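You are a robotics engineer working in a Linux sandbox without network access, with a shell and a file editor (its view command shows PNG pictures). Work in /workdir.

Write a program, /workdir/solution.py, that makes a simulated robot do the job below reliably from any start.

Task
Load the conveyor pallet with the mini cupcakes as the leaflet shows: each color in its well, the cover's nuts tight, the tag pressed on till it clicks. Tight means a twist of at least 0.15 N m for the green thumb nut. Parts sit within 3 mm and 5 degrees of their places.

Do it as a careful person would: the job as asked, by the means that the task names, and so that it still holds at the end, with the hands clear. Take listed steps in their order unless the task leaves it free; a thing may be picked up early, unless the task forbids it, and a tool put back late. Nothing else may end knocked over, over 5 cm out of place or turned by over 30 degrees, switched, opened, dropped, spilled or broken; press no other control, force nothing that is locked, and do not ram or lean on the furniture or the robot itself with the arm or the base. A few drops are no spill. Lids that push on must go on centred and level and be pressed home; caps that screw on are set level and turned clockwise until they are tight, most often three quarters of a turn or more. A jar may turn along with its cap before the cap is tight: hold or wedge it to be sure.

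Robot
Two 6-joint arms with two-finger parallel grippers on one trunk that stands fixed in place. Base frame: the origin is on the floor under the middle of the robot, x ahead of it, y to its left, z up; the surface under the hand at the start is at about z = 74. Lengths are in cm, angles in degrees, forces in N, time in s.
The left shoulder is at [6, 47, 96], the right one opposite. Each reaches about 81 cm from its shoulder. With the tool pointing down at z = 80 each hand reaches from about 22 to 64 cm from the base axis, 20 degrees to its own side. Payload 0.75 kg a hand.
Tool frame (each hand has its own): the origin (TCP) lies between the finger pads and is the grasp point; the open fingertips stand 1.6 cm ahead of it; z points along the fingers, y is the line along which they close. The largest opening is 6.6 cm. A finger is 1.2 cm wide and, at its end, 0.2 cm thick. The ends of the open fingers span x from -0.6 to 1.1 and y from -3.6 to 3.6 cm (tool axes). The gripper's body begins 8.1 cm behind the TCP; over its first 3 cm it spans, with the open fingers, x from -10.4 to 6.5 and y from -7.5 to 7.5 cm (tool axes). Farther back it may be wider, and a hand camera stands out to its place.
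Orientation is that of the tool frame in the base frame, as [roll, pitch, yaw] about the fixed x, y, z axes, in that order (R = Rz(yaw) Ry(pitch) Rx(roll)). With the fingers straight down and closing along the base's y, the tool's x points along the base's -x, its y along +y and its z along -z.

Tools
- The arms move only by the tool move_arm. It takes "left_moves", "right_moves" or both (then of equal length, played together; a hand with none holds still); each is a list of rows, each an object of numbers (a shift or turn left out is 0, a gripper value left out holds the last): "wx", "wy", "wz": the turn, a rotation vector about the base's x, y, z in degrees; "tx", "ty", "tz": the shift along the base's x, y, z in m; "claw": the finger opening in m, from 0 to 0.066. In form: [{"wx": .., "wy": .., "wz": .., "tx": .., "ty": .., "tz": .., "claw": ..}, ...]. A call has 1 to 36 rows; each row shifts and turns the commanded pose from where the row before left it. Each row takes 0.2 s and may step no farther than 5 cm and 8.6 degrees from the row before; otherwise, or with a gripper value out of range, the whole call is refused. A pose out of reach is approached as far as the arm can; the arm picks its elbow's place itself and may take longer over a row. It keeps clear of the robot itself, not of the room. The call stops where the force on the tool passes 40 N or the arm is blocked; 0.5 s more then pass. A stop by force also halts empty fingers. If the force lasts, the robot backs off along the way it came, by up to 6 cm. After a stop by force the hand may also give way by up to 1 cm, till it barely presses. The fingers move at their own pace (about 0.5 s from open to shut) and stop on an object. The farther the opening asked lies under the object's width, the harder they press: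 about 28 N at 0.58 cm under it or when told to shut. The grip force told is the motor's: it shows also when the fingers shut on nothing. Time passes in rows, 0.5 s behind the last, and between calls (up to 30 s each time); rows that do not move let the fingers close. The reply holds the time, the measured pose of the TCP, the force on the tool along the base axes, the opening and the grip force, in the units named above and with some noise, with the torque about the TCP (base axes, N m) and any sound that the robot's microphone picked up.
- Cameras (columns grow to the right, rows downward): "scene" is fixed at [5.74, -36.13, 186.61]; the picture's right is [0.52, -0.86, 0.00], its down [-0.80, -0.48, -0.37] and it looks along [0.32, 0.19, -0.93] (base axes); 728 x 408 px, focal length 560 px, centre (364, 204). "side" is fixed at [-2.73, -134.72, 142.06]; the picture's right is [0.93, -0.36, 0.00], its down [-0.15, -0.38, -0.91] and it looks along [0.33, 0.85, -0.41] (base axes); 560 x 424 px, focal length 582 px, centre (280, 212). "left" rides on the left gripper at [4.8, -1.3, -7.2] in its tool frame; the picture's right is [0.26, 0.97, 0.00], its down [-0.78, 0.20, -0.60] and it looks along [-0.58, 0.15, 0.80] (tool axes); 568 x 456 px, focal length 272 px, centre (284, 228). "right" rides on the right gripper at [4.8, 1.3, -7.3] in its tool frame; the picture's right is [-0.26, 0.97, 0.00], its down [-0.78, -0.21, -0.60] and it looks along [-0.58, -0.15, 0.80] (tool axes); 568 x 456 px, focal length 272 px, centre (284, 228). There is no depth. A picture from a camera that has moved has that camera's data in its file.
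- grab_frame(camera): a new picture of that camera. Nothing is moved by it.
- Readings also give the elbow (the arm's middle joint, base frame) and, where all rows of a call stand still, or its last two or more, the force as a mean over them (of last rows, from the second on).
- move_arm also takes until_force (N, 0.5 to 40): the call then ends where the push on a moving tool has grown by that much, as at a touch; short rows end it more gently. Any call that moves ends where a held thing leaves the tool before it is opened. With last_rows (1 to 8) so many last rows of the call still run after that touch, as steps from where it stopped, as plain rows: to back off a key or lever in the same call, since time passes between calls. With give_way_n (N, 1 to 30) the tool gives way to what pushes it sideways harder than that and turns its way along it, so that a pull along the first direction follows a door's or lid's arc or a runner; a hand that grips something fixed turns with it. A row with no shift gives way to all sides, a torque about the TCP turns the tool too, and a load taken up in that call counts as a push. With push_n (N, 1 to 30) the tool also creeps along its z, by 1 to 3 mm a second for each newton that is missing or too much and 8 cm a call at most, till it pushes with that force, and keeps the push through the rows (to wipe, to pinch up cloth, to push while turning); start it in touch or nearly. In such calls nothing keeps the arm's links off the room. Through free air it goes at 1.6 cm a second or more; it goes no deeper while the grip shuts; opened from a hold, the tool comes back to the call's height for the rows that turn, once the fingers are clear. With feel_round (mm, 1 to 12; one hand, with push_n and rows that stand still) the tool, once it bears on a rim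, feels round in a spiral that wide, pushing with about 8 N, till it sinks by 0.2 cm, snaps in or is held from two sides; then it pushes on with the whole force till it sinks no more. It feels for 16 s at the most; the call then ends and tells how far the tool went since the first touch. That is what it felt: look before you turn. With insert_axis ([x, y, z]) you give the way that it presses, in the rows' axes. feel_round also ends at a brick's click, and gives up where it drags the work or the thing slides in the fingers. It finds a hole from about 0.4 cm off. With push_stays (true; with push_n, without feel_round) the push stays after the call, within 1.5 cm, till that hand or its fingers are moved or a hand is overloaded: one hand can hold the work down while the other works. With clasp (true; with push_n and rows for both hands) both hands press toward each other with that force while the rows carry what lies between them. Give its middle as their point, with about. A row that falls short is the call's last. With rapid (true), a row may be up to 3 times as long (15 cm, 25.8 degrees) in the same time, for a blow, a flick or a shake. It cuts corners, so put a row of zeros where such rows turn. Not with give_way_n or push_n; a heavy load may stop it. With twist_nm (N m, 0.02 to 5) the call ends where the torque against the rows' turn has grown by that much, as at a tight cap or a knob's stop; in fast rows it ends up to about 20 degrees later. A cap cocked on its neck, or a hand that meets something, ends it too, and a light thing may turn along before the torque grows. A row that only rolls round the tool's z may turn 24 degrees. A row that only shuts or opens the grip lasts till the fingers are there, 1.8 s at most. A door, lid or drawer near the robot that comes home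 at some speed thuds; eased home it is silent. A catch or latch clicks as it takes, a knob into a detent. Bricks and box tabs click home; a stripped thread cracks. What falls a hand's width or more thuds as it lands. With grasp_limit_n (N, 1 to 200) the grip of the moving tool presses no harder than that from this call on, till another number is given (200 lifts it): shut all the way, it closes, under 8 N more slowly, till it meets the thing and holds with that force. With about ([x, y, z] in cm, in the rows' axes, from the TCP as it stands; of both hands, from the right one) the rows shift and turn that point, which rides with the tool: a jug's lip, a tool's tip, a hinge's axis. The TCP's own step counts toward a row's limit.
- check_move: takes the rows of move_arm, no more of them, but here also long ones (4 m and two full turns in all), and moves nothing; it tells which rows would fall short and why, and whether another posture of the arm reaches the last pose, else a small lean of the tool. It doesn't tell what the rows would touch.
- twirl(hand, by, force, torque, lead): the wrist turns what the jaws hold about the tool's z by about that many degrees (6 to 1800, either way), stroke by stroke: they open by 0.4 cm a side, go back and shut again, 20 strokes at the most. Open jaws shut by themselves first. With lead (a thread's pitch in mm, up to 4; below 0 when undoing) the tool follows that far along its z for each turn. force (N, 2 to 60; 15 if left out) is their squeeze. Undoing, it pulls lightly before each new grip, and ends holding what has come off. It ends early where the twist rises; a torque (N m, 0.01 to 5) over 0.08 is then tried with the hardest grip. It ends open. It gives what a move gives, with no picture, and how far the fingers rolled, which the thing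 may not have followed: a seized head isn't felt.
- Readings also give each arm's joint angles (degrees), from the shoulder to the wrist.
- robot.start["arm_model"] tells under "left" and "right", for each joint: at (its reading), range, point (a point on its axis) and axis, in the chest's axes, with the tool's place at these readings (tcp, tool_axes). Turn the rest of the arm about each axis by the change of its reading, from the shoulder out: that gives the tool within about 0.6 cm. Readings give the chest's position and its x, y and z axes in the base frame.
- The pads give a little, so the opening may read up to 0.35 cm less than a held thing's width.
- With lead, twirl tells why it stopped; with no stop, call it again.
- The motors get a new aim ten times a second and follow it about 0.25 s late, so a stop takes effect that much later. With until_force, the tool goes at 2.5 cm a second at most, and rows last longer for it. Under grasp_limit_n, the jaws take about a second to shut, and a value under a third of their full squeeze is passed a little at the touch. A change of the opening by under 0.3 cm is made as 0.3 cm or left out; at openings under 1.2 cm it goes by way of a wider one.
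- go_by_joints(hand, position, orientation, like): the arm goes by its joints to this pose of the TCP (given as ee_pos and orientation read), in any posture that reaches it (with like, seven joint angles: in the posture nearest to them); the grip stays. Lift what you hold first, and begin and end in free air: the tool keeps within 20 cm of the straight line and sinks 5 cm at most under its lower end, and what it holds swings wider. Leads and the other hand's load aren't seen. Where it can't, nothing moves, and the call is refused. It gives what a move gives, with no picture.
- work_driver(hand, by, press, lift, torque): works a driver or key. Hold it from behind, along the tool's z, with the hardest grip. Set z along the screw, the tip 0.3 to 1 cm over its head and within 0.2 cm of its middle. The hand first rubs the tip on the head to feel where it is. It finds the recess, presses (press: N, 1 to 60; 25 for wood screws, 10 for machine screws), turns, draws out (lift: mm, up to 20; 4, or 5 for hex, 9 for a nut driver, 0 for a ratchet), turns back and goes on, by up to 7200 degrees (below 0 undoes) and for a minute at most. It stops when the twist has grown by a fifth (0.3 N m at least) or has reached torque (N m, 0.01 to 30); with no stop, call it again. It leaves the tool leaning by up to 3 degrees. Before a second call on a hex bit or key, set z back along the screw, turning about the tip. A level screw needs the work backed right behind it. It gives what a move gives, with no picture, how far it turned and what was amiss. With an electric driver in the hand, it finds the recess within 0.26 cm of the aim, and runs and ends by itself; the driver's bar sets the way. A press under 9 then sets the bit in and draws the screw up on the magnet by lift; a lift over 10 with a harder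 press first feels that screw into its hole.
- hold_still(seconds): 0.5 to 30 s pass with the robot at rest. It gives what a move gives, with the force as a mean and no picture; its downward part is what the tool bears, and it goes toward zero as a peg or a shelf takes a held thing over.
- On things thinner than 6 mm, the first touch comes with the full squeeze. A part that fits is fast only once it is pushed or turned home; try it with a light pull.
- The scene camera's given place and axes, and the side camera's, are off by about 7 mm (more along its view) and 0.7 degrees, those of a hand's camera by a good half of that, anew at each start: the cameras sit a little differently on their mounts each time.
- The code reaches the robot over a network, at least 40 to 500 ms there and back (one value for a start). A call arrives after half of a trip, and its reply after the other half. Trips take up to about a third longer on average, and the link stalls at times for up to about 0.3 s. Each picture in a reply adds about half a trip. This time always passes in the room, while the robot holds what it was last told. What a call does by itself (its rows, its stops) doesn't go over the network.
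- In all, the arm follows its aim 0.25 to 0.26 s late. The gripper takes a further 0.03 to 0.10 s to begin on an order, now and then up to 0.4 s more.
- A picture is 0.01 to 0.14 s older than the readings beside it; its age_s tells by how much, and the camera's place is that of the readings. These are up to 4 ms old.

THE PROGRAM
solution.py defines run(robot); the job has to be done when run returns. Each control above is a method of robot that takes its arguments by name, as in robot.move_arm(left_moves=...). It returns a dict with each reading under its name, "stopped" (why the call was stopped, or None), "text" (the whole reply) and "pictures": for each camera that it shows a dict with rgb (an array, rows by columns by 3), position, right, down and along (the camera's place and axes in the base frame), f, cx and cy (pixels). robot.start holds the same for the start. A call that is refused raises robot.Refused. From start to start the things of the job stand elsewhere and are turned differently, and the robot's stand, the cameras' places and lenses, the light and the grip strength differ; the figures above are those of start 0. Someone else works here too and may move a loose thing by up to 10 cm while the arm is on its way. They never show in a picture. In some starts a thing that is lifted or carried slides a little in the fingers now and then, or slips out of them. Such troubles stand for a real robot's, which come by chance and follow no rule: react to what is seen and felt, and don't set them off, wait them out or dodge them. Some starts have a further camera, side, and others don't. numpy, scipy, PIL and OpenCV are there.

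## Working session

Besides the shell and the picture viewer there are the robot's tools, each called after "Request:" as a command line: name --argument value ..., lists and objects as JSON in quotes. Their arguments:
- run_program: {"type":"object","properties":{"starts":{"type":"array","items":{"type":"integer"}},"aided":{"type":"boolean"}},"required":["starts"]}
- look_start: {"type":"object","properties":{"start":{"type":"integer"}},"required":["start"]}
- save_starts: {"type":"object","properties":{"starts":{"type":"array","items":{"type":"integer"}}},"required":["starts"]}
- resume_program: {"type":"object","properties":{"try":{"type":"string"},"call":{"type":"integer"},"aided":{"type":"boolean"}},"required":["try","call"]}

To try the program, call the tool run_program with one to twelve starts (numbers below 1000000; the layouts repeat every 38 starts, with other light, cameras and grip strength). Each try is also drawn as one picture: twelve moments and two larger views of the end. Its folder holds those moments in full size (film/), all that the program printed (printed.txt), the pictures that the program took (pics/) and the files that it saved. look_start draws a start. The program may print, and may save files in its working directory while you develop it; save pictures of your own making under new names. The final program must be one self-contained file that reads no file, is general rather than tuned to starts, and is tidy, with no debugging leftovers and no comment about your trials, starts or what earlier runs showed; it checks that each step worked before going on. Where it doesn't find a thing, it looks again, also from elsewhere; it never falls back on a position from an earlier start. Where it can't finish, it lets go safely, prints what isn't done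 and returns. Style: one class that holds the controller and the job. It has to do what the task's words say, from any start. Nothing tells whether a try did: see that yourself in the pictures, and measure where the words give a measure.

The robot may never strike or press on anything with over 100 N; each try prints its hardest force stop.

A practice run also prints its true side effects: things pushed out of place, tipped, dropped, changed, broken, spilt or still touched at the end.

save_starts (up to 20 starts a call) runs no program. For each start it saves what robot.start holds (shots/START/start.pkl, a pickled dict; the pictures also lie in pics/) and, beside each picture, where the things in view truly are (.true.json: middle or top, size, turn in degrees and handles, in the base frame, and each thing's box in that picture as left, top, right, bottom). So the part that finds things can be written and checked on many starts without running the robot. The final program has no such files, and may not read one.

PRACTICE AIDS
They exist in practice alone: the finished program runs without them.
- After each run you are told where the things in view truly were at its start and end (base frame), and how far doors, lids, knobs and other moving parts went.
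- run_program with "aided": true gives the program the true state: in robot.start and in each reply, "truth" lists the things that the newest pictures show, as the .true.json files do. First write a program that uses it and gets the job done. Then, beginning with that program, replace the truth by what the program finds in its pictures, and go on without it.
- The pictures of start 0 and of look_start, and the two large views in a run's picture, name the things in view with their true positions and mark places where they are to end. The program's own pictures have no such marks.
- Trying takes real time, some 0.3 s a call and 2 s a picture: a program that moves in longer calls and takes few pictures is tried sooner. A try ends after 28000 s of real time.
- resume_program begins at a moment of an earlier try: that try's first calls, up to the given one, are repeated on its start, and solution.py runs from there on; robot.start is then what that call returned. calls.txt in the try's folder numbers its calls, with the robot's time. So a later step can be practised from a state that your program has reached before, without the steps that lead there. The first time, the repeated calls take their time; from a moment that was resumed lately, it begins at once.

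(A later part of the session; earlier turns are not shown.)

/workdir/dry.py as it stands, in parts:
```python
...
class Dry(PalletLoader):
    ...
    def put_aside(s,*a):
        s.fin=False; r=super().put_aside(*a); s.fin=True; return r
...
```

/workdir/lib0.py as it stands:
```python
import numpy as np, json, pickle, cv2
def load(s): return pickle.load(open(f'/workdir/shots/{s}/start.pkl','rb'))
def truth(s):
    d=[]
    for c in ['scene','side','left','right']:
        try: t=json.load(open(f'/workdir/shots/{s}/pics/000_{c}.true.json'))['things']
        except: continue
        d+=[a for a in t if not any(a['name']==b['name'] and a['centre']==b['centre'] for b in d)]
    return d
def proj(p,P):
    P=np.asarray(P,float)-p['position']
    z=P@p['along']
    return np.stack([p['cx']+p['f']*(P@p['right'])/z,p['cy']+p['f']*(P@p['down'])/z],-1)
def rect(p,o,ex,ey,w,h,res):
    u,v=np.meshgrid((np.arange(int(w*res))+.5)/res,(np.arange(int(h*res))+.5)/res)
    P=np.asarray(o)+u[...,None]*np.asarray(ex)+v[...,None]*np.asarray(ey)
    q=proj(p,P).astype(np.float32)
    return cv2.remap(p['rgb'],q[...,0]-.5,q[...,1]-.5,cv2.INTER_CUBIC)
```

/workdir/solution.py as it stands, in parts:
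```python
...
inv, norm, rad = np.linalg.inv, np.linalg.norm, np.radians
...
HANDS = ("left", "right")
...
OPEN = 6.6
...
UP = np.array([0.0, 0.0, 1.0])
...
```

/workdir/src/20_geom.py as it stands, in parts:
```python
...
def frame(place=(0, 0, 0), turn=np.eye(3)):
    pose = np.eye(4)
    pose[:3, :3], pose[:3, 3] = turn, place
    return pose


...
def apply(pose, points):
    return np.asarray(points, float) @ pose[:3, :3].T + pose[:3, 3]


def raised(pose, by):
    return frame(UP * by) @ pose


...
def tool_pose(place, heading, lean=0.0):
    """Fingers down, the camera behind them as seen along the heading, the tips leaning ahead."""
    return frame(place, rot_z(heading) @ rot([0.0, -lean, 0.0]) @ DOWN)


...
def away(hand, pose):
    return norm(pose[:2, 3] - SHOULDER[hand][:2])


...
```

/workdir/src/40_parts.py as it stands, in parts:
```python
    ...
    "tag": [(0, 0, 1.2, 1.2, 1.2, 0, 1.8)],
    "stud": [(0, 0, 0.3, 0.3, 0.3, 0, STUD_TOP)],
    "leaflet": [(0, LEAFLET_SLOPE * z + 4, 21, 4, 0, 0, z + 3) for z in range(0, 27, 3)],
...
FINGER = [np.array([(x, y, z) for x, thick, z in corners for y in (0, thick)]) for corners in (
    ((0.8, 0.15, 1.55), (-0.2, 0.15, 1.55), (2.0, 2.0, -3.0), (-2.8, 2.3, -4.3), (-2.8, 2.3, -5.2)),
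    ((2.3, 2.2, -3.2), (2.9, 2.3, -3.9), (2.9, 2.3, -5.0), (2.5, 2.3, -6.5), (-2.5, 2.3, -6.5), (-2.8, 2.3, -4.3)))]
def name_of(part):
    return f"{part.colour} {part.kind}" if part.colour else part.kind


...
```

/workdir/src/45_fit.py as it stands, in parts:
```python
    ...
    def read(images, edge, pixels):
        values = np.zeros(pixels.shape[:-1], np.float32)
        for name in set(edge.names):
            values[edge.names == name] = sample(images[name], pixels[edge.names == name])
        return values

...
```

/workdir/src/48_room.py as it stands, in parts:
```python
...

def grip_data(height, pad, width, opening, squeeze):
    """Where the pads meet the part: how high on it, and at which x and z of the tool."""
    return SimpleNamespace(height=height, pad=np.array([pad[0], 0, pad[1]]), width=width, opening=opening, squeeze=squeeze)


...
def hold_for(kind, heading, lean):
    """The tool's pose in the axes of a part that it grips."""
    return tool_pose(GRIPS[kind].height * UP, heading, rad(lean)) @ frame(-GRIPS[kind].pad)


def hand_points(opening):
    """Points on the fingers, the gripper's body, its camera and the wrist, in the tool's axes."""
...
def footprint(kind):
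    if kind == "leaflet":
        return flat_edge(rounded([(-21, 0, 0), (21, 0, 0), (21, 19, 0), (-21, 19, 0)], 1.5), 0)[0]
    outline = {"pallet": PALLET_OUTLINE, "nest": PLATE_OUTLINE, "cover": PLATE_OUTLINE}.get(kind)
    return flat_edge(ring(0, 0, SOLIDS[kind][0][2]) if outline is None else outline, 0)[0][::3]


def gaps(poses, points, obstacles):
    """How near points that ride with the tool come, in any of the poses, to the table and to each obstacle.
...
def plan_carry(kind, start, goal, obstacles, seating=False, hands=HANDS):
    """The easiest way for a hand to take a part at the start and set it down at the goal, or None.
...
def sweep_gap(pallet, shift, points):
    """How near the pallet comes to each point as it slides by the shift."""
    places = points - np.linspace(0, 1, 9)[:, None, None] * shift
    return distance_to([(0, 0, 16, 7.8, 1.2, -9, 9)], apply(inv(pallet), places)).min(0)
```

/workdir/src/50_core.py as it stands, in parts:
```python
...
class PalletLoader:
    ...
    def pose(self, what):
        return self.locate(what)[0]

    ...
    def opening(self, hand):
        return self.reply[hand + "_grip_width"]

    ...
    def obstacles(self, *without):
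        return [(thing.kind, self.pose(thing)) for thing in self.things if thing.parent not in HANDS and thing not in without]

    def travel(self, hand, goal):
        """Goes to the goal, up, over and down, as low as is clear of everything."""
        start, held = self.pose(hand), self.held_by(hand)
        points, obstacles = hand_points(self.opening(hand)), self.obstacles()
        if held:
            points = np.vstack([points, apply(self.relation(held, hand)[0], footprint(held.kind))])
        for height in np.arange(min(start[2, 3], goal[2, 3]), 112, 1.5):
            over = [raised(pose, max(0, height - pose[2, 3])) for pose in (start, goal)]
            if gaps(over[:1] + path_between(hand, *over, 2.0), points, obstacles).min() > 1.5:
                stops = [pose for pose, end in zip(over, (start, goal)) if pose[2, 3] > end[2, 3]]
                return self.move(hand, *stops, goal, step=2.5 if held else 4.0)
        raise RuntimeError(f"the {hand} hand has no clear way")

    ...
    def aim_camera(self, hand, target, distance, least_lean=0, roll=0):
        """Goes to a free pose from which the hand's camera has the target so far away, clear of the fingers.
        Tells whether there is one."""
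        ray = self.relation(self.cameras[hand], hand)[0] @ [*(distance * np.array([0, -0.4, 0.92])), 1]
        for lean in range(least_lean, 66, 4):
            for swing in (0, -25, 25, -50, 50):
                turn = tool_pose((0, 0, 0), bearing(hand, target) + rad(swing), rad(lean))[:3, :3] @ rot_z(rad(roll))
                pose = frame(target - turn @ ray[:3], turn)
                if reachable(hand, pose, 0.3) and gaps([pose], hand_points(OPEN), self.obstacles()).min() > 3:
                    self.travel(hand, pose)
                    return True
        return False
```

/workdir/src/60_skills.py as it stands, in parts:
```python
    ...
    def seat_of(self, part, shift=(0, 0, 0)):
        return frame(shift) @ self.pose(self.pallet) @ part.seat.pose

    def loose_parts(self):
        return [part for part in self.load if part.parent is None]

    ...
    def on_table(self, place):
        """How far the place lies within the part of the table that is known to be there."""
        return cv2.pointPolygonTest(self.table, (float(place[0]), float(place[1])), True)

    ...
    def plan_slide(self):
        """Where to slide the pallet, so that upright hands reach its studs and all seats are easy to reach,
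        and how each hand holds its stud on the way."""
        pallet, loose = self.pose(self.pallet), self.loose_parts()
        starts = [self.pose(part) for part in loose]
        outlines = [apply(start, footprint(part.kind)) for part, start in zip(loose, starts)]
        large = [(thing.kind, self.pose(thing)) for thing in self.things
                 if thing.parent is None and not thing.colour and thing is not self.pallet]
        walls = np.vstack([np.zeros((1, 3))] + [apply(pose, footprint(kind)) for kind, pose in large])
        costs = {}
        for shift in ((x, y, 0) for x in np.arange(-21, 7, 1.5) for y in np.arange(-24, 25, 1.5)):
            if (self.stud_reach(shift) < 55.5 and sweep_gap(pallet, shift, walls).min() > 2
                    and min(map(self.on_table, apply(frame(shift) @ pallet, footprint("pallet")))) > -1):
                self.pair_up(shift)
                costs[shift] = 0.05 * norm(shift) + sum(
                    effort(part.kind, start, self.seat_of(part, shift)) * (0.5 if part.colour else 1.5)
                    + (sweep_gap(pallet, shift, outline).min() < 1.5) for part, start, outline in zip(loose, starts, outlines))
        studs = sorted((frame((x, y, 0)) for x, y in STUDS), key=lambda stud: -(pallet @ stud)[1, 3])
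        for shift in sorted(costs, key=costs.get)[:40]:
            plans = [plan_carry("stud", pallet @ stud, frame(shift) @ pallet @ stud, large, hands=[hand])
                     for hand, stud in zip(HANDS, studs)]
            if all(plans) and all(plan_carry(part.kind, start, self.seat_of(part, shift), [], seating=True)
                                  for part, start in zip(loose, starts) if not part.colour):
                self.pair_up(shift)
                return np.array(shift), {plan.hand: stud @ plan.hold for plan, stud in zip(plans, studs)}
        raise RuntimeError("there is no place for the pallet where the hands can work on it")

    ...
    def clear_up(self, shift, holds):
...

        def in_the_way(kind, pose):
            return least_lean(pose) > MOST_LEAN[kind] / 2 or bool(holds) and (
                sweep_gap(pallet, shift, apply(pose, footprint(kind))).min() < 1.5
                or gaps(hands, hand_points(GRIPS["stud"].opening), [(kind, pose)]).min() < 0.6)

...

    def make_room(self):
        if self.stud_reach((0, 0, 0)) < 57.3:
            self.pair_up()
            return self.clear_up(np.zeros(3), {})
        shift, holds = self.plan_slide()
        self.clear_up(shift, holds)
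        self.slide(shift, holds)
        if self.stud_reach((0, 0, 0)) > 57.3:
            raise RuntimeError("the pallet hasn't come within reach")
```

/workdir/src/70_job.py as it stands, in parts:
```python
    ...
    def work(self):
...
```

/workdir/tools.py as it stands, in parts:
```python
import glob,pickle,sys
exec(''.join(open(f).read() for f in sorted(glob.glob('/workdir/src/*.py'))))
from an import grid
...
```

```bash
cd /workdir && cat > ed.py <<'E'
import glob
def sub(a,b):
    fs=[f for f in glob.glob('/workdir/src/*.py') if a in open(f).read()]
    assert len(fs)==1 and open(fs[0]).read().count(a)==1,(fs,a)
    t=open(fs[0]).read(); open(fs[0],'w').write(t.replace(a,b))
def between(a,z,b):
    fs=[f for f in glob.glob('/workdir/src/*.py') if a in open(f).read()]
    assert len(fs)==1 and open(fs[0]).read().count(a)==1,(fs,a)
    t=open(fs[0]).read(); i=t.index(a); j=t.index(z,i) if z else len(t); open(fs[0],'w').write(t[:i]+b+t[j:])
E
python3 - <<'E'
from ed import *
sub('''    "stud": [(0, 0, 0.3,''','''    "hand": [(-2, 0, 11, 6, 5, -25, -5), (0, 0, 4.5, 9.5, 2, -13, -5), (0, 0, 4, 6, 2, -5, 2)],      # with room round it
    "stud": [(0, 0, 0.3,''')
sub('''    def travel(self''','''    def in_way_of(self, hand):
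        return self.obstacles() + [("hand", self.pose(OTHER[hand]))]

    def travel(self''')
sub('hand_points(self.opening(hand)), self.obstacles()','hand_points(self.opening(hand)), self.in_way_of(hand)')
sub('hand_points(OPEN), self.obstacles()).min() > 3','hand_points(OPEN), self.in_way_of(hand)).min() > 3')
between('        def in_the_way(kind, pose):','    def make_room','''        loaded = [(part.kind, self.seat_of(part, shift)) for part in (self.nest, self.cover)]
        loaded += [("pallet", frame(shift) @ pallet)] + self.obstacles(self.pallet, *self.load)

        def blocks(kind, pose):
            return bool(holds) and (sweep_gap(pallet, shift, apply(pose, footprint(kind))).min() < 1.5
                                    or gaps(hands, hand_points(GRIPS["stud"].opening), [(kind, pose)]).min() < 0.6)

        def in_the_way(kind, pose):
            plan = not blocks(kind, pose) and plan_carry(kind, pose, pose, loaded)
            return not plan or plan.cost > 9

        for _ in self.load:
            parts = [part for part in self.loose_parts() if part.colour and in_the_way(part.kind, self.pose(part))]
            parts.sort(key=lambda part: (part.kind != "cupcake", -self.pose(part)[1, 3]))
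            if not any(self.put_aside(part, shift, in_the_way) for part in parts):
                break
        for part in parts:
            if blocks(part.kind, self.pose(part)):
                raise RuntimeError(f"the {name_of(part)} is in the pallet's way")

''')
sub('''                costs[shift] = 0.05 * norm(shift) + sum(''','''                front = min(apply(frame(shift) @ pallet, [(0, 13, 0), (0, -13, 0)]), key=lambda place: place[0])
                costs[shift] = 0.05 * norm(shift) + 2 * max(0, 2 - self.on_table(front)) + sum(''')
E
(python3 dry.py $(seq 0 18) > v/d0.txt &  python3 dry.py $(seq 19 37) > v/d1.txt; wait); cat v/d0.txt v/d1.txt | cut -c1-420
```

```text
0 46s gr*:L0(4.0) SLIDE[-3.  9.][12, 0] ne:R0(1.7) pi:R18(4.7) wh:R6(3.9) br:R0(2.5) wh:L0(2.5) br:R6(3.2) pi:R0(2.5) co:L18(3.8) gr:R0(3.6) or*:R0(3.5) or*:R0(3.5) or*:R0(3.5) or*:R0(3.5) or*:R0(3.5) or*:R0(3.5) or*:R0(3.5) or*:R0(3.5) or*:R0(3.5) or*:R0(3.5) or*:R0(3.5) or*:R0(3.5) or*:R0(3.5) or*:R0(3.5) or*:R0(3.5) 
    At 0 s: no hand can bring the green nut to its place | At 0 s: no hand can bring the green nut to its place | At 0 s: no hand can bring the green nut to its place | At 0 s: no hand can bring the green nut to its place | At 0 s: no hand can bring the green nut to its place | Not done: green nut, oran
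1 19s gr*:L0(4.1) SLIDE[-3.   7.5][6, 0] ne:R0(1.7) pi:R6(3.0) wh:R0(3.4) br:R0(2.5) wh:L0(2.5) br:R6(3.2) pi:R0(2.5) co:L12(3.2) gr:R0(3.6) gr:L0(3.6) or:R12(4.5) 
2 12s SLIDE[-7.5  3. ][12, 0] ne:R6(2.1) pi:R0(2.5) wh:L6(3.2) br:L0(2.5) wh:R0(2.5) br:R18(5.3) pi:L18(4.4) co:L18(3.5) gr:L0(3.7) gr*:L12(5.8) gr:R0(3.7) or*:R0(3.6) or:L6(4.5) 
3 16s br*:L0(0.7) br*:R0(0.7) SLIDE[-9.  0.][0, 6] ne:R12(2.7) pi:L6(2.9) wh:L18(5.2) br:R6(3.0) wh:L0(2.5) br:L0(3.5) pi:R0(2.5) co:L6(2.6) gr*:L0(4.3) gr:R0(3.9) gr:L0(3.5) or:R12(4.2) 
4 12s ne:R36(6.3) pi:L0(2.5) wh:L6(3.8) br:R18(4.1) wh:L0(2.5) br:L0(3.4) pi:R6(3.0) co:L6(2.4) gr*:L0(4.1) gr:R0(3.6) gr:L0(3.6) or*:R36(8.6) or:R6(3.7) 
5 24s wh*:R6(0.9) br*:R0(0.7) pi*:R0(0.7) gr*:L0(4.0) gr*:L0(4.0) SLIDE[-12.   9.][24, 0] ne:R0(1.7) pi:R0(2.5) wh:R0(3.4) br:R0(2.5) wh:L18(4.1) br:R6(3.2) pi:R0(2.5) co:L18(3.5) gr:R0(4.2) gr:L0(3.5) or:R6(3.8) 
6 17s br*:L0(0.7) wh*:R0(0.7) SLIDE[-10.5   0. ][12, 0] ne:R0(2.1) pi:L24(4.8) wh:R6(4.0) br:R0(2.5) wh:L0(2.5) br:R12(3.6) pi:R0(2.5) co:L18(3.5) gr*:L0(4.1) gr:R0(3.7) gr:L0(3.6) or:R6(3.8) 
7 15s or*:R12(4.9) ne:R0(2.0) pi:R6(3.0) wh:R0(3.4) br:R0(2.5) wh:R0(2.5) br:L18(6.6) pi:R0(2.5) co:L24(4.8) gr*:L12(5.7) gr:R0(3.7) gr:L0(3.5) or:R6(4.0) 
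8 16s br*:L0(0.7) br*:R0(0.7) SLIDE[-6.  0.][6, 0] ne:R6(2.1) pi:R24(4.8) wh:R6(4.1) br:R0(2.5) wh:L0(2.5) br:L12(4.5) pi:R0(2.5) co:L18(3.5) gr:R0(3.7) gr:L0(3.6) or:R12(4.3) 
9 19s br*:R0(0.7) wh*:R0(0.7) SLIDE[-9.  3.][6, 0] ne:R0(1.6) pi:R12(3.5) wh:R0(3.4) br:R0(2.5) wh:L0(2.5) br:R6(3.2) pi:R0(2.5) co:L12(2.9) gr:R0(3.6) gr:L0(3.6) or:R6(3.8) 
10 14s gr*:L0(4.0) SLIDE[-1.5  4.5][0, 0] ne:R0(1.7) pi:R18(4.1) wh:R6(3.9) br:R0(2.5) wh:L0(2.5) br:R6(3.2) pi:R0(2.5) co:L18(3.5) gr:R0(3.6) gr:L0(3.6) or:R6(3.8) 
11 26s br*:L0(0.7) wh*:R0(0.7) gr*:L0(4.0) SLIDE[-10.5  -1.5][0, 0] ne:R6(2.2) pi:L24(4.8) wh:L0(3.4) br:R0(2.5) wh:L0(2.5) br:L0(3.5) pi:R0(2.5) co:L0(1.8) gr*:L0(4.2) gr:R0(3.7) gr:L0(3.5) or:R6(3.8) 
12 17s br*:R0(0.7) or*:R0(3.5) SLIDE[-6.  0.][6, 0] ne:R6(2.2) pi:R24(5.7) wh:R12(4.5) br:R0(2.5) wh:L0(2.5) br:R6(3.2) pi:R0(2.5) co:L24(4.4) gr*:L18(6.7) gr:R0(3.6) gr:L0(3.5) or:R6(3.8) 
13 19s wh*:R18(2.2) wh*:L18(4.0) br*:R0(0.7) gr*:L0(4.0) SLIDE[-7.5 10.5][24, 0] ne:R6(2.2) pi:R24(5.4) wh:R18(5.5) br:R0(2.5) wh:L18(6.3) br:R6(3.2) pi:R0(2.5) co:L18(3.7) gr:R0(3.7) gr:L0(4.7) or:R6(3.9) 
14 52s wh*:R0(0.7) pi*:R0(0.8) gr*:L0(4.0) SLIDE[-9.   7.5][24, 0] ne:R0(1.7) pi:R18(4.1) wh:R6(3.9) br:R0(2.5) wh:L0(2.5) br:R6(3.2) pi:R0(2.5) co:L18(4.1) gr*:L0(4.0) gr*:L0(4.0) gr*:L0(4.0) gr*:L0(4.0) gr*:L0(4.0) gr*:L0(4.0) gr*:L0(4.0) gr*:L0(4.0) gr*:L0(4.0) gr*:L0(4.0) gr*:L0(4.0) gr*:L0(4.0) gr*:L0(4.0) gr*:L0(4.0) gr*:L0(4.0) 
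    At 0 s: no hand can bring the green nut to its place | At 0 s: no hand can bring the green nut to its place | At 0 s: no hand can bring the green nut to its place | At 0 s: no hand can bring the green nut to its place | At 0 s: no hand can bring the green nut to its place | Not done: green nut, gree
15 42s wh*:R0(0.7) gr*:L0(4.0) SLIDE[-4.5  4.5][6, 0] ne:R6(2.2) pi:R24(5.5) wh:R12(4.5) br:R0(2.5) wh:L0(2.5) br:R6(3.2) pi:R0(2.5) co:L18(3.4) or*:R18(5.6) or*:R0(3.5) or*:R0(3.5) or*:R0(3.5) or*:R0(3.5) gr*:L0(4.0) or*:R0(3.5) gr*:L0(4.0) or*:R0(3.5) gr*:L0(4.0) gr*:L0(4.0) gr*:L0(4.0) gr*:L0(4.0) or*:R0(3.5) gr*:L0(4.0) 
    At 0 s: no hand can bring the green nut to its place | At 0 s: no hand can bring the green nut to its place | At 0 s: no hand can bring the green nut to its place | At 0 s: no hand can bring the green nut to its place | At 0 s: no hand can bring the green nut to its place | Not done: green nut, gree
16 50s br*:R0(0.7) wh*:L12(1.3) or*:L6(4.1) 
    At 0 s: the pink cupcake is in the pallet's way | At 0 s: the pink cupcake is in the pallet's way | At 0 s: the pink cupcake is in the pallet's way | At 0 s: the pink cupcake is in the pallet's way | At 0 s: the pink cupcake is in the pallet's way | Not done: nest, pink cupcake, white cupcake, brown
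17 18s gr*:L0(4.0) SLIDE[-3.  9.][12, 0] ne:R0(1.7) pi:R18(4.6) wh:R6(3.8) br:R0(2.5) wh:L0(2.5) br:R6(3.2) pi:R0(2.5) co:L24(4.8) gr*:L12(7.2) gr:R0(3.7) gr:L0(3.5) or:R6(3.9) 
18 20s gr*:L0(4.0) gr*:R0(4.0) SLIDE[-6.  9.][24, 0] ne:R6(2.2) pi:R24(5.1) wh:R12(4.5) br:R0(2.5) wh:L0(2.5) br:R6(3.2) pi:R0(2.5) co:L24(4.4) gr:R0(3.6) gr:L0(3.6) or:R6(3.8) 
19 12s ne:R12(2.9) pi:L24(4.8) wh:R18(5.1) br:R6(3.0) wh:L0(2.6) br:R6(3.2) pi:R0(2.5) co:L24(4.7) gr:R0(3.7) gr:L0(3.5) or:R6(3.9) 
20 72s SLIDE[-3.   1.5][0, 0] HANDS 2.3 HANDS 2.5 ne:R0(2.0) pi:R12(3.5) wh:R0(3.4) br:R0(2.5) wh:L0(2.5) br:R12(3.6) pi:R0(2.5) co:L24(4.2) or*:R0(3.5) or*:R0(3.5) or*:R0(3.5) or*:R0(3.5) or*:R0(3.5) or*:R0(3.5) or*:R0(3.5) or*:R0(3.5) or*:R0(3.5) or*:R0(3.5) or*:R0(3.5) or*:R0(3.5) or*:R0(3.5) or*:R0(3.5) or*:R0(3.5) 
    At 0 s: no hand can bring the green nut to its place | At 0 s: no hand can bring the green nut to its place | At 0 s: no hand can bring the green nut to its place | At 0 s: no hand can bring the green nut to its place | At 0 s: no hand can bring the green nut to its place | Not done: green nut, gree
21 13s ne:R24(5.1) pi:L12(3.5) wh*:L0(0.7) wh*:L0(0.7) wh*:L0(0.7) wh*:L0(0.7) wh*:L0(0.7) wh*:L0(0.7) wh*:L0(0.7) wh*:L0(0.7) wh*:L0(0.7) wh*:L0(0.7) wh*:L0(0.7) wh*:L0(0.7) wh*:L0(0.7) wh*:L0(0.7) wh*:L0(0.7) 
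    At 0 s: no hand can bring the white cupcake to its place | At 0 s: no hand can bring the white cupcake to its place | At 0 s: no hand can bring the white cupcake to its place | At 0 s: no hand can bring the white cupcake to its place | At 0 s: no hand can bring the white cupcake to its place | Not d
22 21s br*:L0(0.7) wh*:R0(0.7) pi*:R0(0.7) SLIDE[-7.5  1.5][12, 0] ne:R6(2.2) pi:L18(4.1) wh:R12(4.5) br:R0(2.5) wh:L0(2.5) br:L12(4.5) pi:R0(2.5) co:L18(3.8) gr*:L0(4.0) gr:R0(3.6) gr:L0(3.6) or:R6(3.8) 
23 51s wh*:L0(0.7) gr*:L0(4.0) SLIDE[-6.   4.5][12, 0] ne:R6(2.7) pi:R24(5.4) wh:R6(4.1) br:R0(2.5) wh:L0(2.5) br:R6(3.2) pi:R0(2.5) co:L18(3.9) gr*:R0(4.8) gr*:L0(4.3) gr*:L0(4.3) gr*:L0(4.3) gr*:L0(4.3) gr*:L0(4.3) gr*:L0(4.3) gr*:L0(4.3) gr*:L0(4.3) gr*:L0(4.3) gr*:L0(4.3) gr*:L0(4.3) gr*:L0(4.3) gr*:L0(4.3) gr*:L0(4.3) 
    At 0 s: no hand can bring the green nut to its place | At 0 s: no hand can bring the green nut to its place | At 0 s: no hand can bring the green nut to its place | At 0 s: no hand can bring the green nut to its place | At 0 s: no hand can bring the green nut to its place | Not done: green nut, gree
24 13s ne:R6(2.3) pi:R24(5.2) wh:R12(4.5) br:R0(2.5) wh:L0(2.5) br:R6(3.2) pi:R0(2.5) co:L24(4.5) gr*:L0(4.1) gr:R0(3.7) gr:L0(3.6) or:R6(3.8) 
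25 14s ne:R24(4.8) pi:L24(4.8) wh*:R0(0.7) wh*:R0(0.7) wh*:R0(0.7) wh*:R0(0.7) wh*:R0(0.7) wh*:R0(0.7) wh*:R0(0.7) wh*:R0(0.7) wh*:R0(0.7) wh*:R0(0.7) wh*:R0(0.7) wh*:R0(0.7) wh*:R0(0.7) wh*:R0(0.7) wh*:R0(0.7) 
    At 0 s: no hand can bring the white cupcake to its place | At 0 s: no hand can bring the white cupcake to its place | At 0 s: no hand can bring the white cupcake to its place | At 0 s: no hand can bring the white cupcake to its place | At 0 s: no hand can bring the white cupcake to its place | Not d
26 42s br*:R0(0.7) wh*:R0(0.7) SLIDE[-9.   4.5][0, 0] ne:R0(1.7) pi:R6(3.0) wh:R0(3.4) br:R0(2.5) wh:L0(2.5) br:R6(3.2) pi:R0(2.5) co:L12(3.0) gr*:L0(4.0) gr*:L0(4.0) gr*:L0(4.0) gr*:L0(4.0) gr*:L0(4.0) gr*:L0(4.0) gr*:L0(4.0) gr*:L0(4.0) gr*:L0(4.0) gr*:L0(4.0) or*:R18(5.6) or*:R0(3.8) gr*:L0(4.0) or*:R0(3.5) gr*:L0(4.0) 
    At 0 s: no hand can bring the green nut to its place | At 0 s: no hand can bring the green nut to its place | At 0 s: no hand can bring the green nut to its place | At 0 s: no hand can bring the green nut to its place | At 0 s: no hand can bring the green nut to its place | Not done: green nut, gree
27 52s or*:L36(9.1) pi*:R0(0.7) pi*:R0(0.7) pi*:R0(0.7) pi*:R0(0.7) pi*:R0(0.7) pi*:R0(0.7) pi*:R0(0.7) pi*:R0(0.7) pi*:R0(0.7) pi*:R0(0.7) pi*:R0(0.7) pi*:R0(0.7) pi*:R0(0.7) pi*:R0(0.7) pi*:R0(0.7) 
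    At 0 s: no hand can bring the nest to its place | At 0 s: no hand can bring the nest to its place | At 0 s: no hand can bring the nest to its place | At 0 s: no hand can bring the nest to its place | At 0 s: no hand can bring the nest to its place | Not done: nest, pink cupcake, white cupcake, brown
28 18s br*:R0(0.7) br*:R0(0.7) SLIDE[-9.   1.5][12, 0] ne:R0(1.7) pi:R0(2.5) wh:R0(3.3) br:R0(2.5) wh:L6(3.0) br:R6(3.2) pi:R0(2.5) co:L30(5.6) gr*:L6(5.0) gr:R0(3.8) gr:L0(3.5) or:R6(4.0) 
29 38s wh*:L0(0.7) wh*:R0(0.7) SLIDE[-3.  3.][6, 0] ne:R0(1.7) pi:R12(3.5) wh:R0(3.4) br:R0(2.5) wh:L0(2.5) br:R6(3.2) pi:R0(2.5) co:L24(4.8) gr:R0(3.6) or*:R0(3.5) or*:R0(3.5) or*:R0(3.5) or*:R0(3.5) or*:R0(3.5) or*:R0(3.5) or*:R0(3.5) or*:R0(3.5) or*:R0(3.5) or*:R0(3.5) or*:R0(3.5) or*:R0(3.5) or*:R0(3.5) or*:R0(3.5) or*:R0(3.5) 
    At 0 s: no hand can bring the green nut to its place | At 0 s: no hand can bring the green nut to its place | At 0 s: no hand can bring the green nut to its place | At 0 s: no hand can bring the green nut to its place | At 0 s: no hand can bring the green nut to its place | Not done: green nut, oran
30 19s br*:R0(0.7) br*:R0(0.7) pi*:R0(0.7) SLIDE[-7.5  4.5][18, 0] ne:R0(2.2) pi:R18(4.1) wh:R6(3.9) br:R0(2.5) wh:L0(2.5) br:R6(3.2) pi:R0(2.5) co:L24(4.8) gr*:L12(5.7) gr:R0(3.8) gr:L0(3.5) or*:R24(6.5) or:R6(3.8) 
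31 24s  
    At 0 s: there is no place for the pallet where the hands can work on it | At 0 s: there is no place for the pallet where the hands can work on it | At 0 s: there is no place for the pallet where the hands can work on it | At 0 s: there is no place for the pallet where the hands can work on it | At 0
32 19s wh*:L12(1.3) br*:R0(0.7) gr*:L6(4.9) SLIDE[-7.5  7.5][12, 0] ne:R18(3.3) pi*:R0(0.7) pi*:R0(0.7) pi*:R0(0.7) pi*:R0(0.7) pi*:R0(0.7) pi*:R0(0.7) pi*:R0(0.7) pi*:R0(0.7) pi*:R0(0.7) pi*:R0(0.7) pi*:R0(0.7) pi*:R0(0.7) pi*:R0(0.7) pi*:R0(0.7) pi*:R0(0.7) 
    At 0 s: no hand can bring the pink cupcake to its place | At 0 s: no hand can bring the pink cupcake to its place | At 0 s: no hand can bring the pink cupcake to its place | At 0 s: no hand can bring the pink cupcake to its place | At 0 s: no hand can bring the pink cupcake to its place | Not done: 
33 21s br*:L0(0.7) br*:R0(0.7) pi*:R12(1.3) SLIDE[-9.   1.5][12, 6] ne:R12(2.8) pi*:R12(1.3) pi*:R0(0.7) pi*:R0(0.7) pi*:R0(0.7) pi*:R0(0.7) pi*:R0(0.7) pi*:R0(0.7) pi*:R0(0.7) pi*:R0(0.7) pi*:R0(0.7) pi*:R0(0.7) pi*:R0(0.7) pi*:R0(0.7) pi*:R0(0.7) pi*:R0(0.7) 
    At 0 s: no hand can bring the pink cupcake to its place | At 0 s: no hand can bring the pink cupcake to its place | At 0 s: no hand can bring the pink cupcake to its place | At 0 s: no hand can bring the pink cupcake to its place | At 0 s: no hand can bring the pink cupcake to its place | Not done: 
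34 22s br*:L0(0.7) br*:R6(0.9) wh*:R0(0.7) pi*:R0(0.7) gr*:L0(4.0) SLIDE[-12.    4.5][18, 12] ne:R24(4.0) pi*:R0(0.7) pi*:R0(0.7) pi*:R0(0.7) pi*:R0(0.7) pi*:R0(0.7) pi*:R0(0.7) pi*:R0(0.7) pi*:R0(0.7) pi*:R0(0.7) pi*:R0(0.7) pi*:R0(0.7) pi*:R0(0.7) pi*:R0(0.7) pi*:R0(0.7) pi*:R0(0.7) 
    At 0 s: no hand can bring the pink cupcake to its place | At 0 s: no hand can bring the pink cupcake to its place | At 0 s: no hand can bring the pink cupcake to its place | At 0 s: no hand can bring the pink cupcake to its place | At 0 s: no hand can bring the pink cupcake to its place | Not done: 
35 23s wh*:R36(6.2) br*:R0(0.7) br*:R0(0.7) gr*:R0(4.0) SLIDE[-9.  10.5][30, 0] ne:R6(2.2) pi*:R0(0.7) pi*:R0(0.7) pi*:R0(0.7) pi*:R0(0.7) pi*:R0(0.7) pi*:R0(0.7) pi*:R0(0.7) pi*:R0(0.7) pi*:R0(0.7) pi*:R0(0.7) pi*:R0(0.7) pi*:R0(0.7) pi*:R0(0.7) pi*:R0(0.7) pi*:R0(0.7) 
    At 0 s: no hand can bring the pink cupcake to its place | At 0 s: no hand can bring the pink cupcake to its place | At 0 s: no hand can bring the pink cupcake to its place | At 0 s: no hand can bring the pink cupcake to its place | At 0 s: no hand can bring the pink cupcake to its place | Not done: 
36 51s ne:R36(6.4) pi:L6(3.0) wh:L6(3.8) br:R18(4.1) wh:L0(2.5) br:L0(3.4) pi:R6(3.0) co:L6(2.4) gr*:L12(5.8) gr*:L0(4.1) gr*:L0(4.0) gr*:L0(4.0) gr*:L0(4.0) gr*:L0(4.0) gr*:L0(4.0) gr*:L0(4.0) gr*:L0(4.0) gr*:L0(4.0) gr*:L0(4.0) gr*:L0(4.0) gr*:L0(4.0) gr*:L0(4.0) gr*:L0(4.0) 
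    At 0 s: no hand can bring the green nut to its place | At 0 s: no hand can bring the green nut to its place | At 0 s: no hand can bring the green nut to its place | At 0 s: no hand can bring the green nut to its place | At 0 s: no hand can bring the green nut to its place | Not done: green nut, gree
37 50s gr*:L0(4.0) 
    At 0 s: the green nut is in the pallet's way | At 0 s: the green nut is in the pallet's way | At 0 s: the green nut is in the pallet's way | At 0 s: the green nut is in the pallet's way | At 0 s: the green nut is in the pallet's way | Not done: nest, pink cupcake, white cupcake, brown cupcake, white
```

```bash
cd /workdir && python3 - <<'E'
from ed import *
between('def grip_data','TIGHT =','''def grip_data(tips, pad, width, opening, squeeze):
    """How high over the part's underside the fingers end, and at which x and z of the tool they meet it."""
    return SimpleNamespace(tips=tips, pad=np.array([pad[0], 0, pad[1]]), width=width, opening=opening, squeeze=squeeze)


GRIPS = {
    "nest": grip_data(0.85, (0.3, 0.1), 1.2, 3.0, 200),
    "cover": grip_data(6.5, (0.3, 0.85), 3.15, 4.8, 200),
    "cupcake": grip_data(1.65, (0.25, 0.85), 4.5, 5.8, 4),
    "nut": grip_data(0.3, (0.05, 0.9), 2.65, 3.9, 15),
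    "tag": grip_data(0.35, (0.25, 0.9), 2.35, 3.7, 15),
    "stud": grip_data(2.6, (0.3, 0.9), 0.6, 2.4, 200),
}
''')
sub('''    return tool_pose(GRIPS[kind].height * UP, heading, rad(lean)) @ frame(-GRIPS[kind].pad)''',
'''    hold = tool_pose((0, 0, 0), heading, rad(lean)) @ frame(-GRIPS[kind].pad)
    return raised(hold, GRIPS[kind].tips - apply(hold, FINGER[0][0])[2])''')
E
cat > d3.py <<'E'
from dry import *
class D(Dry):
    def put_aside(s,part,*a):
        if not a:
            seat=s.seat_of(part); P=s.pose(part); obs=s.obstacles(part)
            print('aside',name_of(part),P[:2,3],'seat',seat[:2,3],'dist',[(round(away(h,P),1),round(away(h,seat),1)) for h in HANDS],'take',bool(plan_carry(part.kind,P,P,obs)),'seat',bool(plan_carry(part.kind,seat,seat,obs,True)),'hull',s.table[:,0,0].min())
            s.k=getattr(s,'k',0)+1
            if s.k>3: raise KeyError
        return super().put_aside(part,*a)
for n in map(int,sys.argv[1:]):
    print(n); d=D(n)
    try: d.work()
    except KeyError: pass
    print(' '.join(d.ev))
E
(python3 d3.py 0 14 21 23 > v/d0.txt & python3 d3.py 26 36 32 27 > v/d1.txt; wait); cat v/d0.txt v/d1.txt | cut -c1-250
```

```text
0
aside green nut [60.9  7.7] seat [44.08  9.49] dist [(np.float64(67.5), np.float64(53.4)), (np.float64(77.5), np.float64(68.1))] take True seat True hull 22.159927
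The pallet is loaded.
gr*:L0(4.0) SLIDE[-3.  9.][12, 0] ne:R0(1.7) pi:R18(4.1) wh:R6(3.6) br:R0(2.5) wh:L0(2.5) br:R6(3.0) pi:R0(2.5) co:L18(3.1) gr:R0(3.6) gr*:L30(6.5) gr:L0(3.6) or:R6(3.5)
14
aside green nut [60.4  9.2] seat [ 44.56 -17.9 ] dist [(np.float64(66.2), np.float64(75.5)), (np.float64(78.2), np.float64(48.3))] take True seat True hull 27.164022
The pallet is loaded.
wh*:R0(0.7) pi*:R0(0.8) gr*:L0(4.0) SLIDE[-9.   7.5][24, 0] ne:R0(1.7) pi:R18(3.6) wh:R6(3.6) br:R0(2.5) wh:L0(2.5) br:R6(2.9) pi:R0(2.5) co:L18(3.4) gr*:L24(5.8) gr:R0(3.7) gr:L0(3.6) or:R6(3.5)
21
aside green nut [44.7 23.8] seat [ 48.51 -12.45] dist [(np.float64(45.1), np.float64(73.1)), (np.float64(80.7), np.float64(54.8))] take True seat True hull 21.559927
The pallet is loaded.
ne:R24(4.7) pi:L12(3.1) wh:L30(7.3) HIT left -0.3 br:R12(3.1) wh:L0(2.5) br:L6(3.5) pi:R0(2.7) co:L18(3.1) gr*:L0(4.0) gr:R0(3.6) gr:L0(3.7) or:R6(3.4)
23
aside green nut [63.3 11.5] seat [ 45.5 -17.7] dist [(np.float64(67.4), np.float64(75.8)), (np.float64(81.9), np.float64(49.2))] take True seat True hull 27.359928
The pallet is loaded.
wh*:L0(0.7) gr*:L0(4.0) SLIDE[-6.   4.5][12, 0] ne:R6(2.5) pi:R24(4.7) wh:R12(3.9) br:R0(2.5) wh:L0(2.5) br:R6(2.9) pi:R0(2.5) co:L18(3.2) gr*:L30(6.5) gr:R0(3.6) gr:L0(4.2) or:R6(3.5)
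26
aside green nut [58.4  1.6] seat [ 37.5 -17.7] dist [(np.float64(69.3), np.float64(72.0)), (np.float64(71.5), np.float64(43.0))] take True seat True hull 21.959927
The pallet is loaded.
br*:R0(0.7) wh*:R0(0.7) SLIDE[-9.   4.5][0, 0] ne:R0(1.7) pi:R6(2.7) wh:R0(3.4) br:R0(2.5) wh:L0(2.5) br:R6(3.0) pi:R0(2.5) co:L12(2.5) gr*:L36(8.3) gr:R0(3.8) gr:L0(3.5) or:R18(4.0)
36
The pallet is loaded.
gr*:L24(6.4) ne:R36(6.4) pi:L6(2.7) wh:L6(3.6) br:R18(3.6) wh:L0(2.5) br:L0(3.4) pi:R6(2.7) co:L6(2.0) gr:R0(3.6) gr:L0(5.7) or:R6(3.4)
32
aside pink cupcake [ 35.2 -20.6] seat [49.82  7.44] dist [(np.float64(73.6), np.float64(59.0)), (np.float64(39.4), np.float64(69.9))] take True seat True hull 29.199743
aside pink cupcake [ 36.5 -23.5] seat [49.82  7.44] dist [(np.float64(76.8), np.float64(59.0)), (np.float64(38.5), np.float64(69.9))] take True seat True hull 29.199743
aside pink cupcake [ 38. -22.] seat [49.82  7.44] dist [(np.float64(76.1), np.float64(59.0)), (np.float64(40.6), np.float64(69.9))] take True seat True hull 29.199743
At 0 s: no hand can bring the pink cupcake to its place
aside pink cupcake [ 36.5 -23.5] seat [49.82  7.44] dist [(np.float64(76.8), np.float64(59.0)), (np.float64(38.5), np.float64(69.9))] take True seat True hull 29.199743
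wh*:L12(1.3) br*:R0(0.7) gr*:L6(4.3) SLIDE[-7.5  7.5][12, 0] ne:R18(2.8) pi*:R0(0.7) pi*:R0(0.7) pi*:R0(0.7)
27
aside pink cupcake [ 39.3 -21. ] seat [48.1 -5.3] dist [(np.float64(75.7), np.float64(67.1)), (np.float64(42.2), np.float64(59.3))] take True seat True hull 28.607542
aside pink cupcake [ 39.5 -23.5] seat [48.1 -5.3] dist [(np.float64(78.1), np.float64(67.1)), (np.float64(40.9), np.float64(59.3))] take True seat True hull 28.607542
aside pink cupcake [ 38. -25.] seat [48.1 -5.3] dist [(np.float64(78.8), np.float64(67.1)), (np.float64(38.8), np.float64(59.3))] take True seat True hull 28.607542
At 0 s: no hand can bring the nest to its place
aside pink cupcake [ 36.5 -26.5] seat [48.1 -5.3] dist [(np.float64(79.6), np.float64(67.1)), (np.float64(36.7), np.float64(59.3))] take True seat True hull 28.607542
or*:L36(7.6) pi*:R0(0.7) pi*:R0(0.7) pi*:R0(0.7)
```

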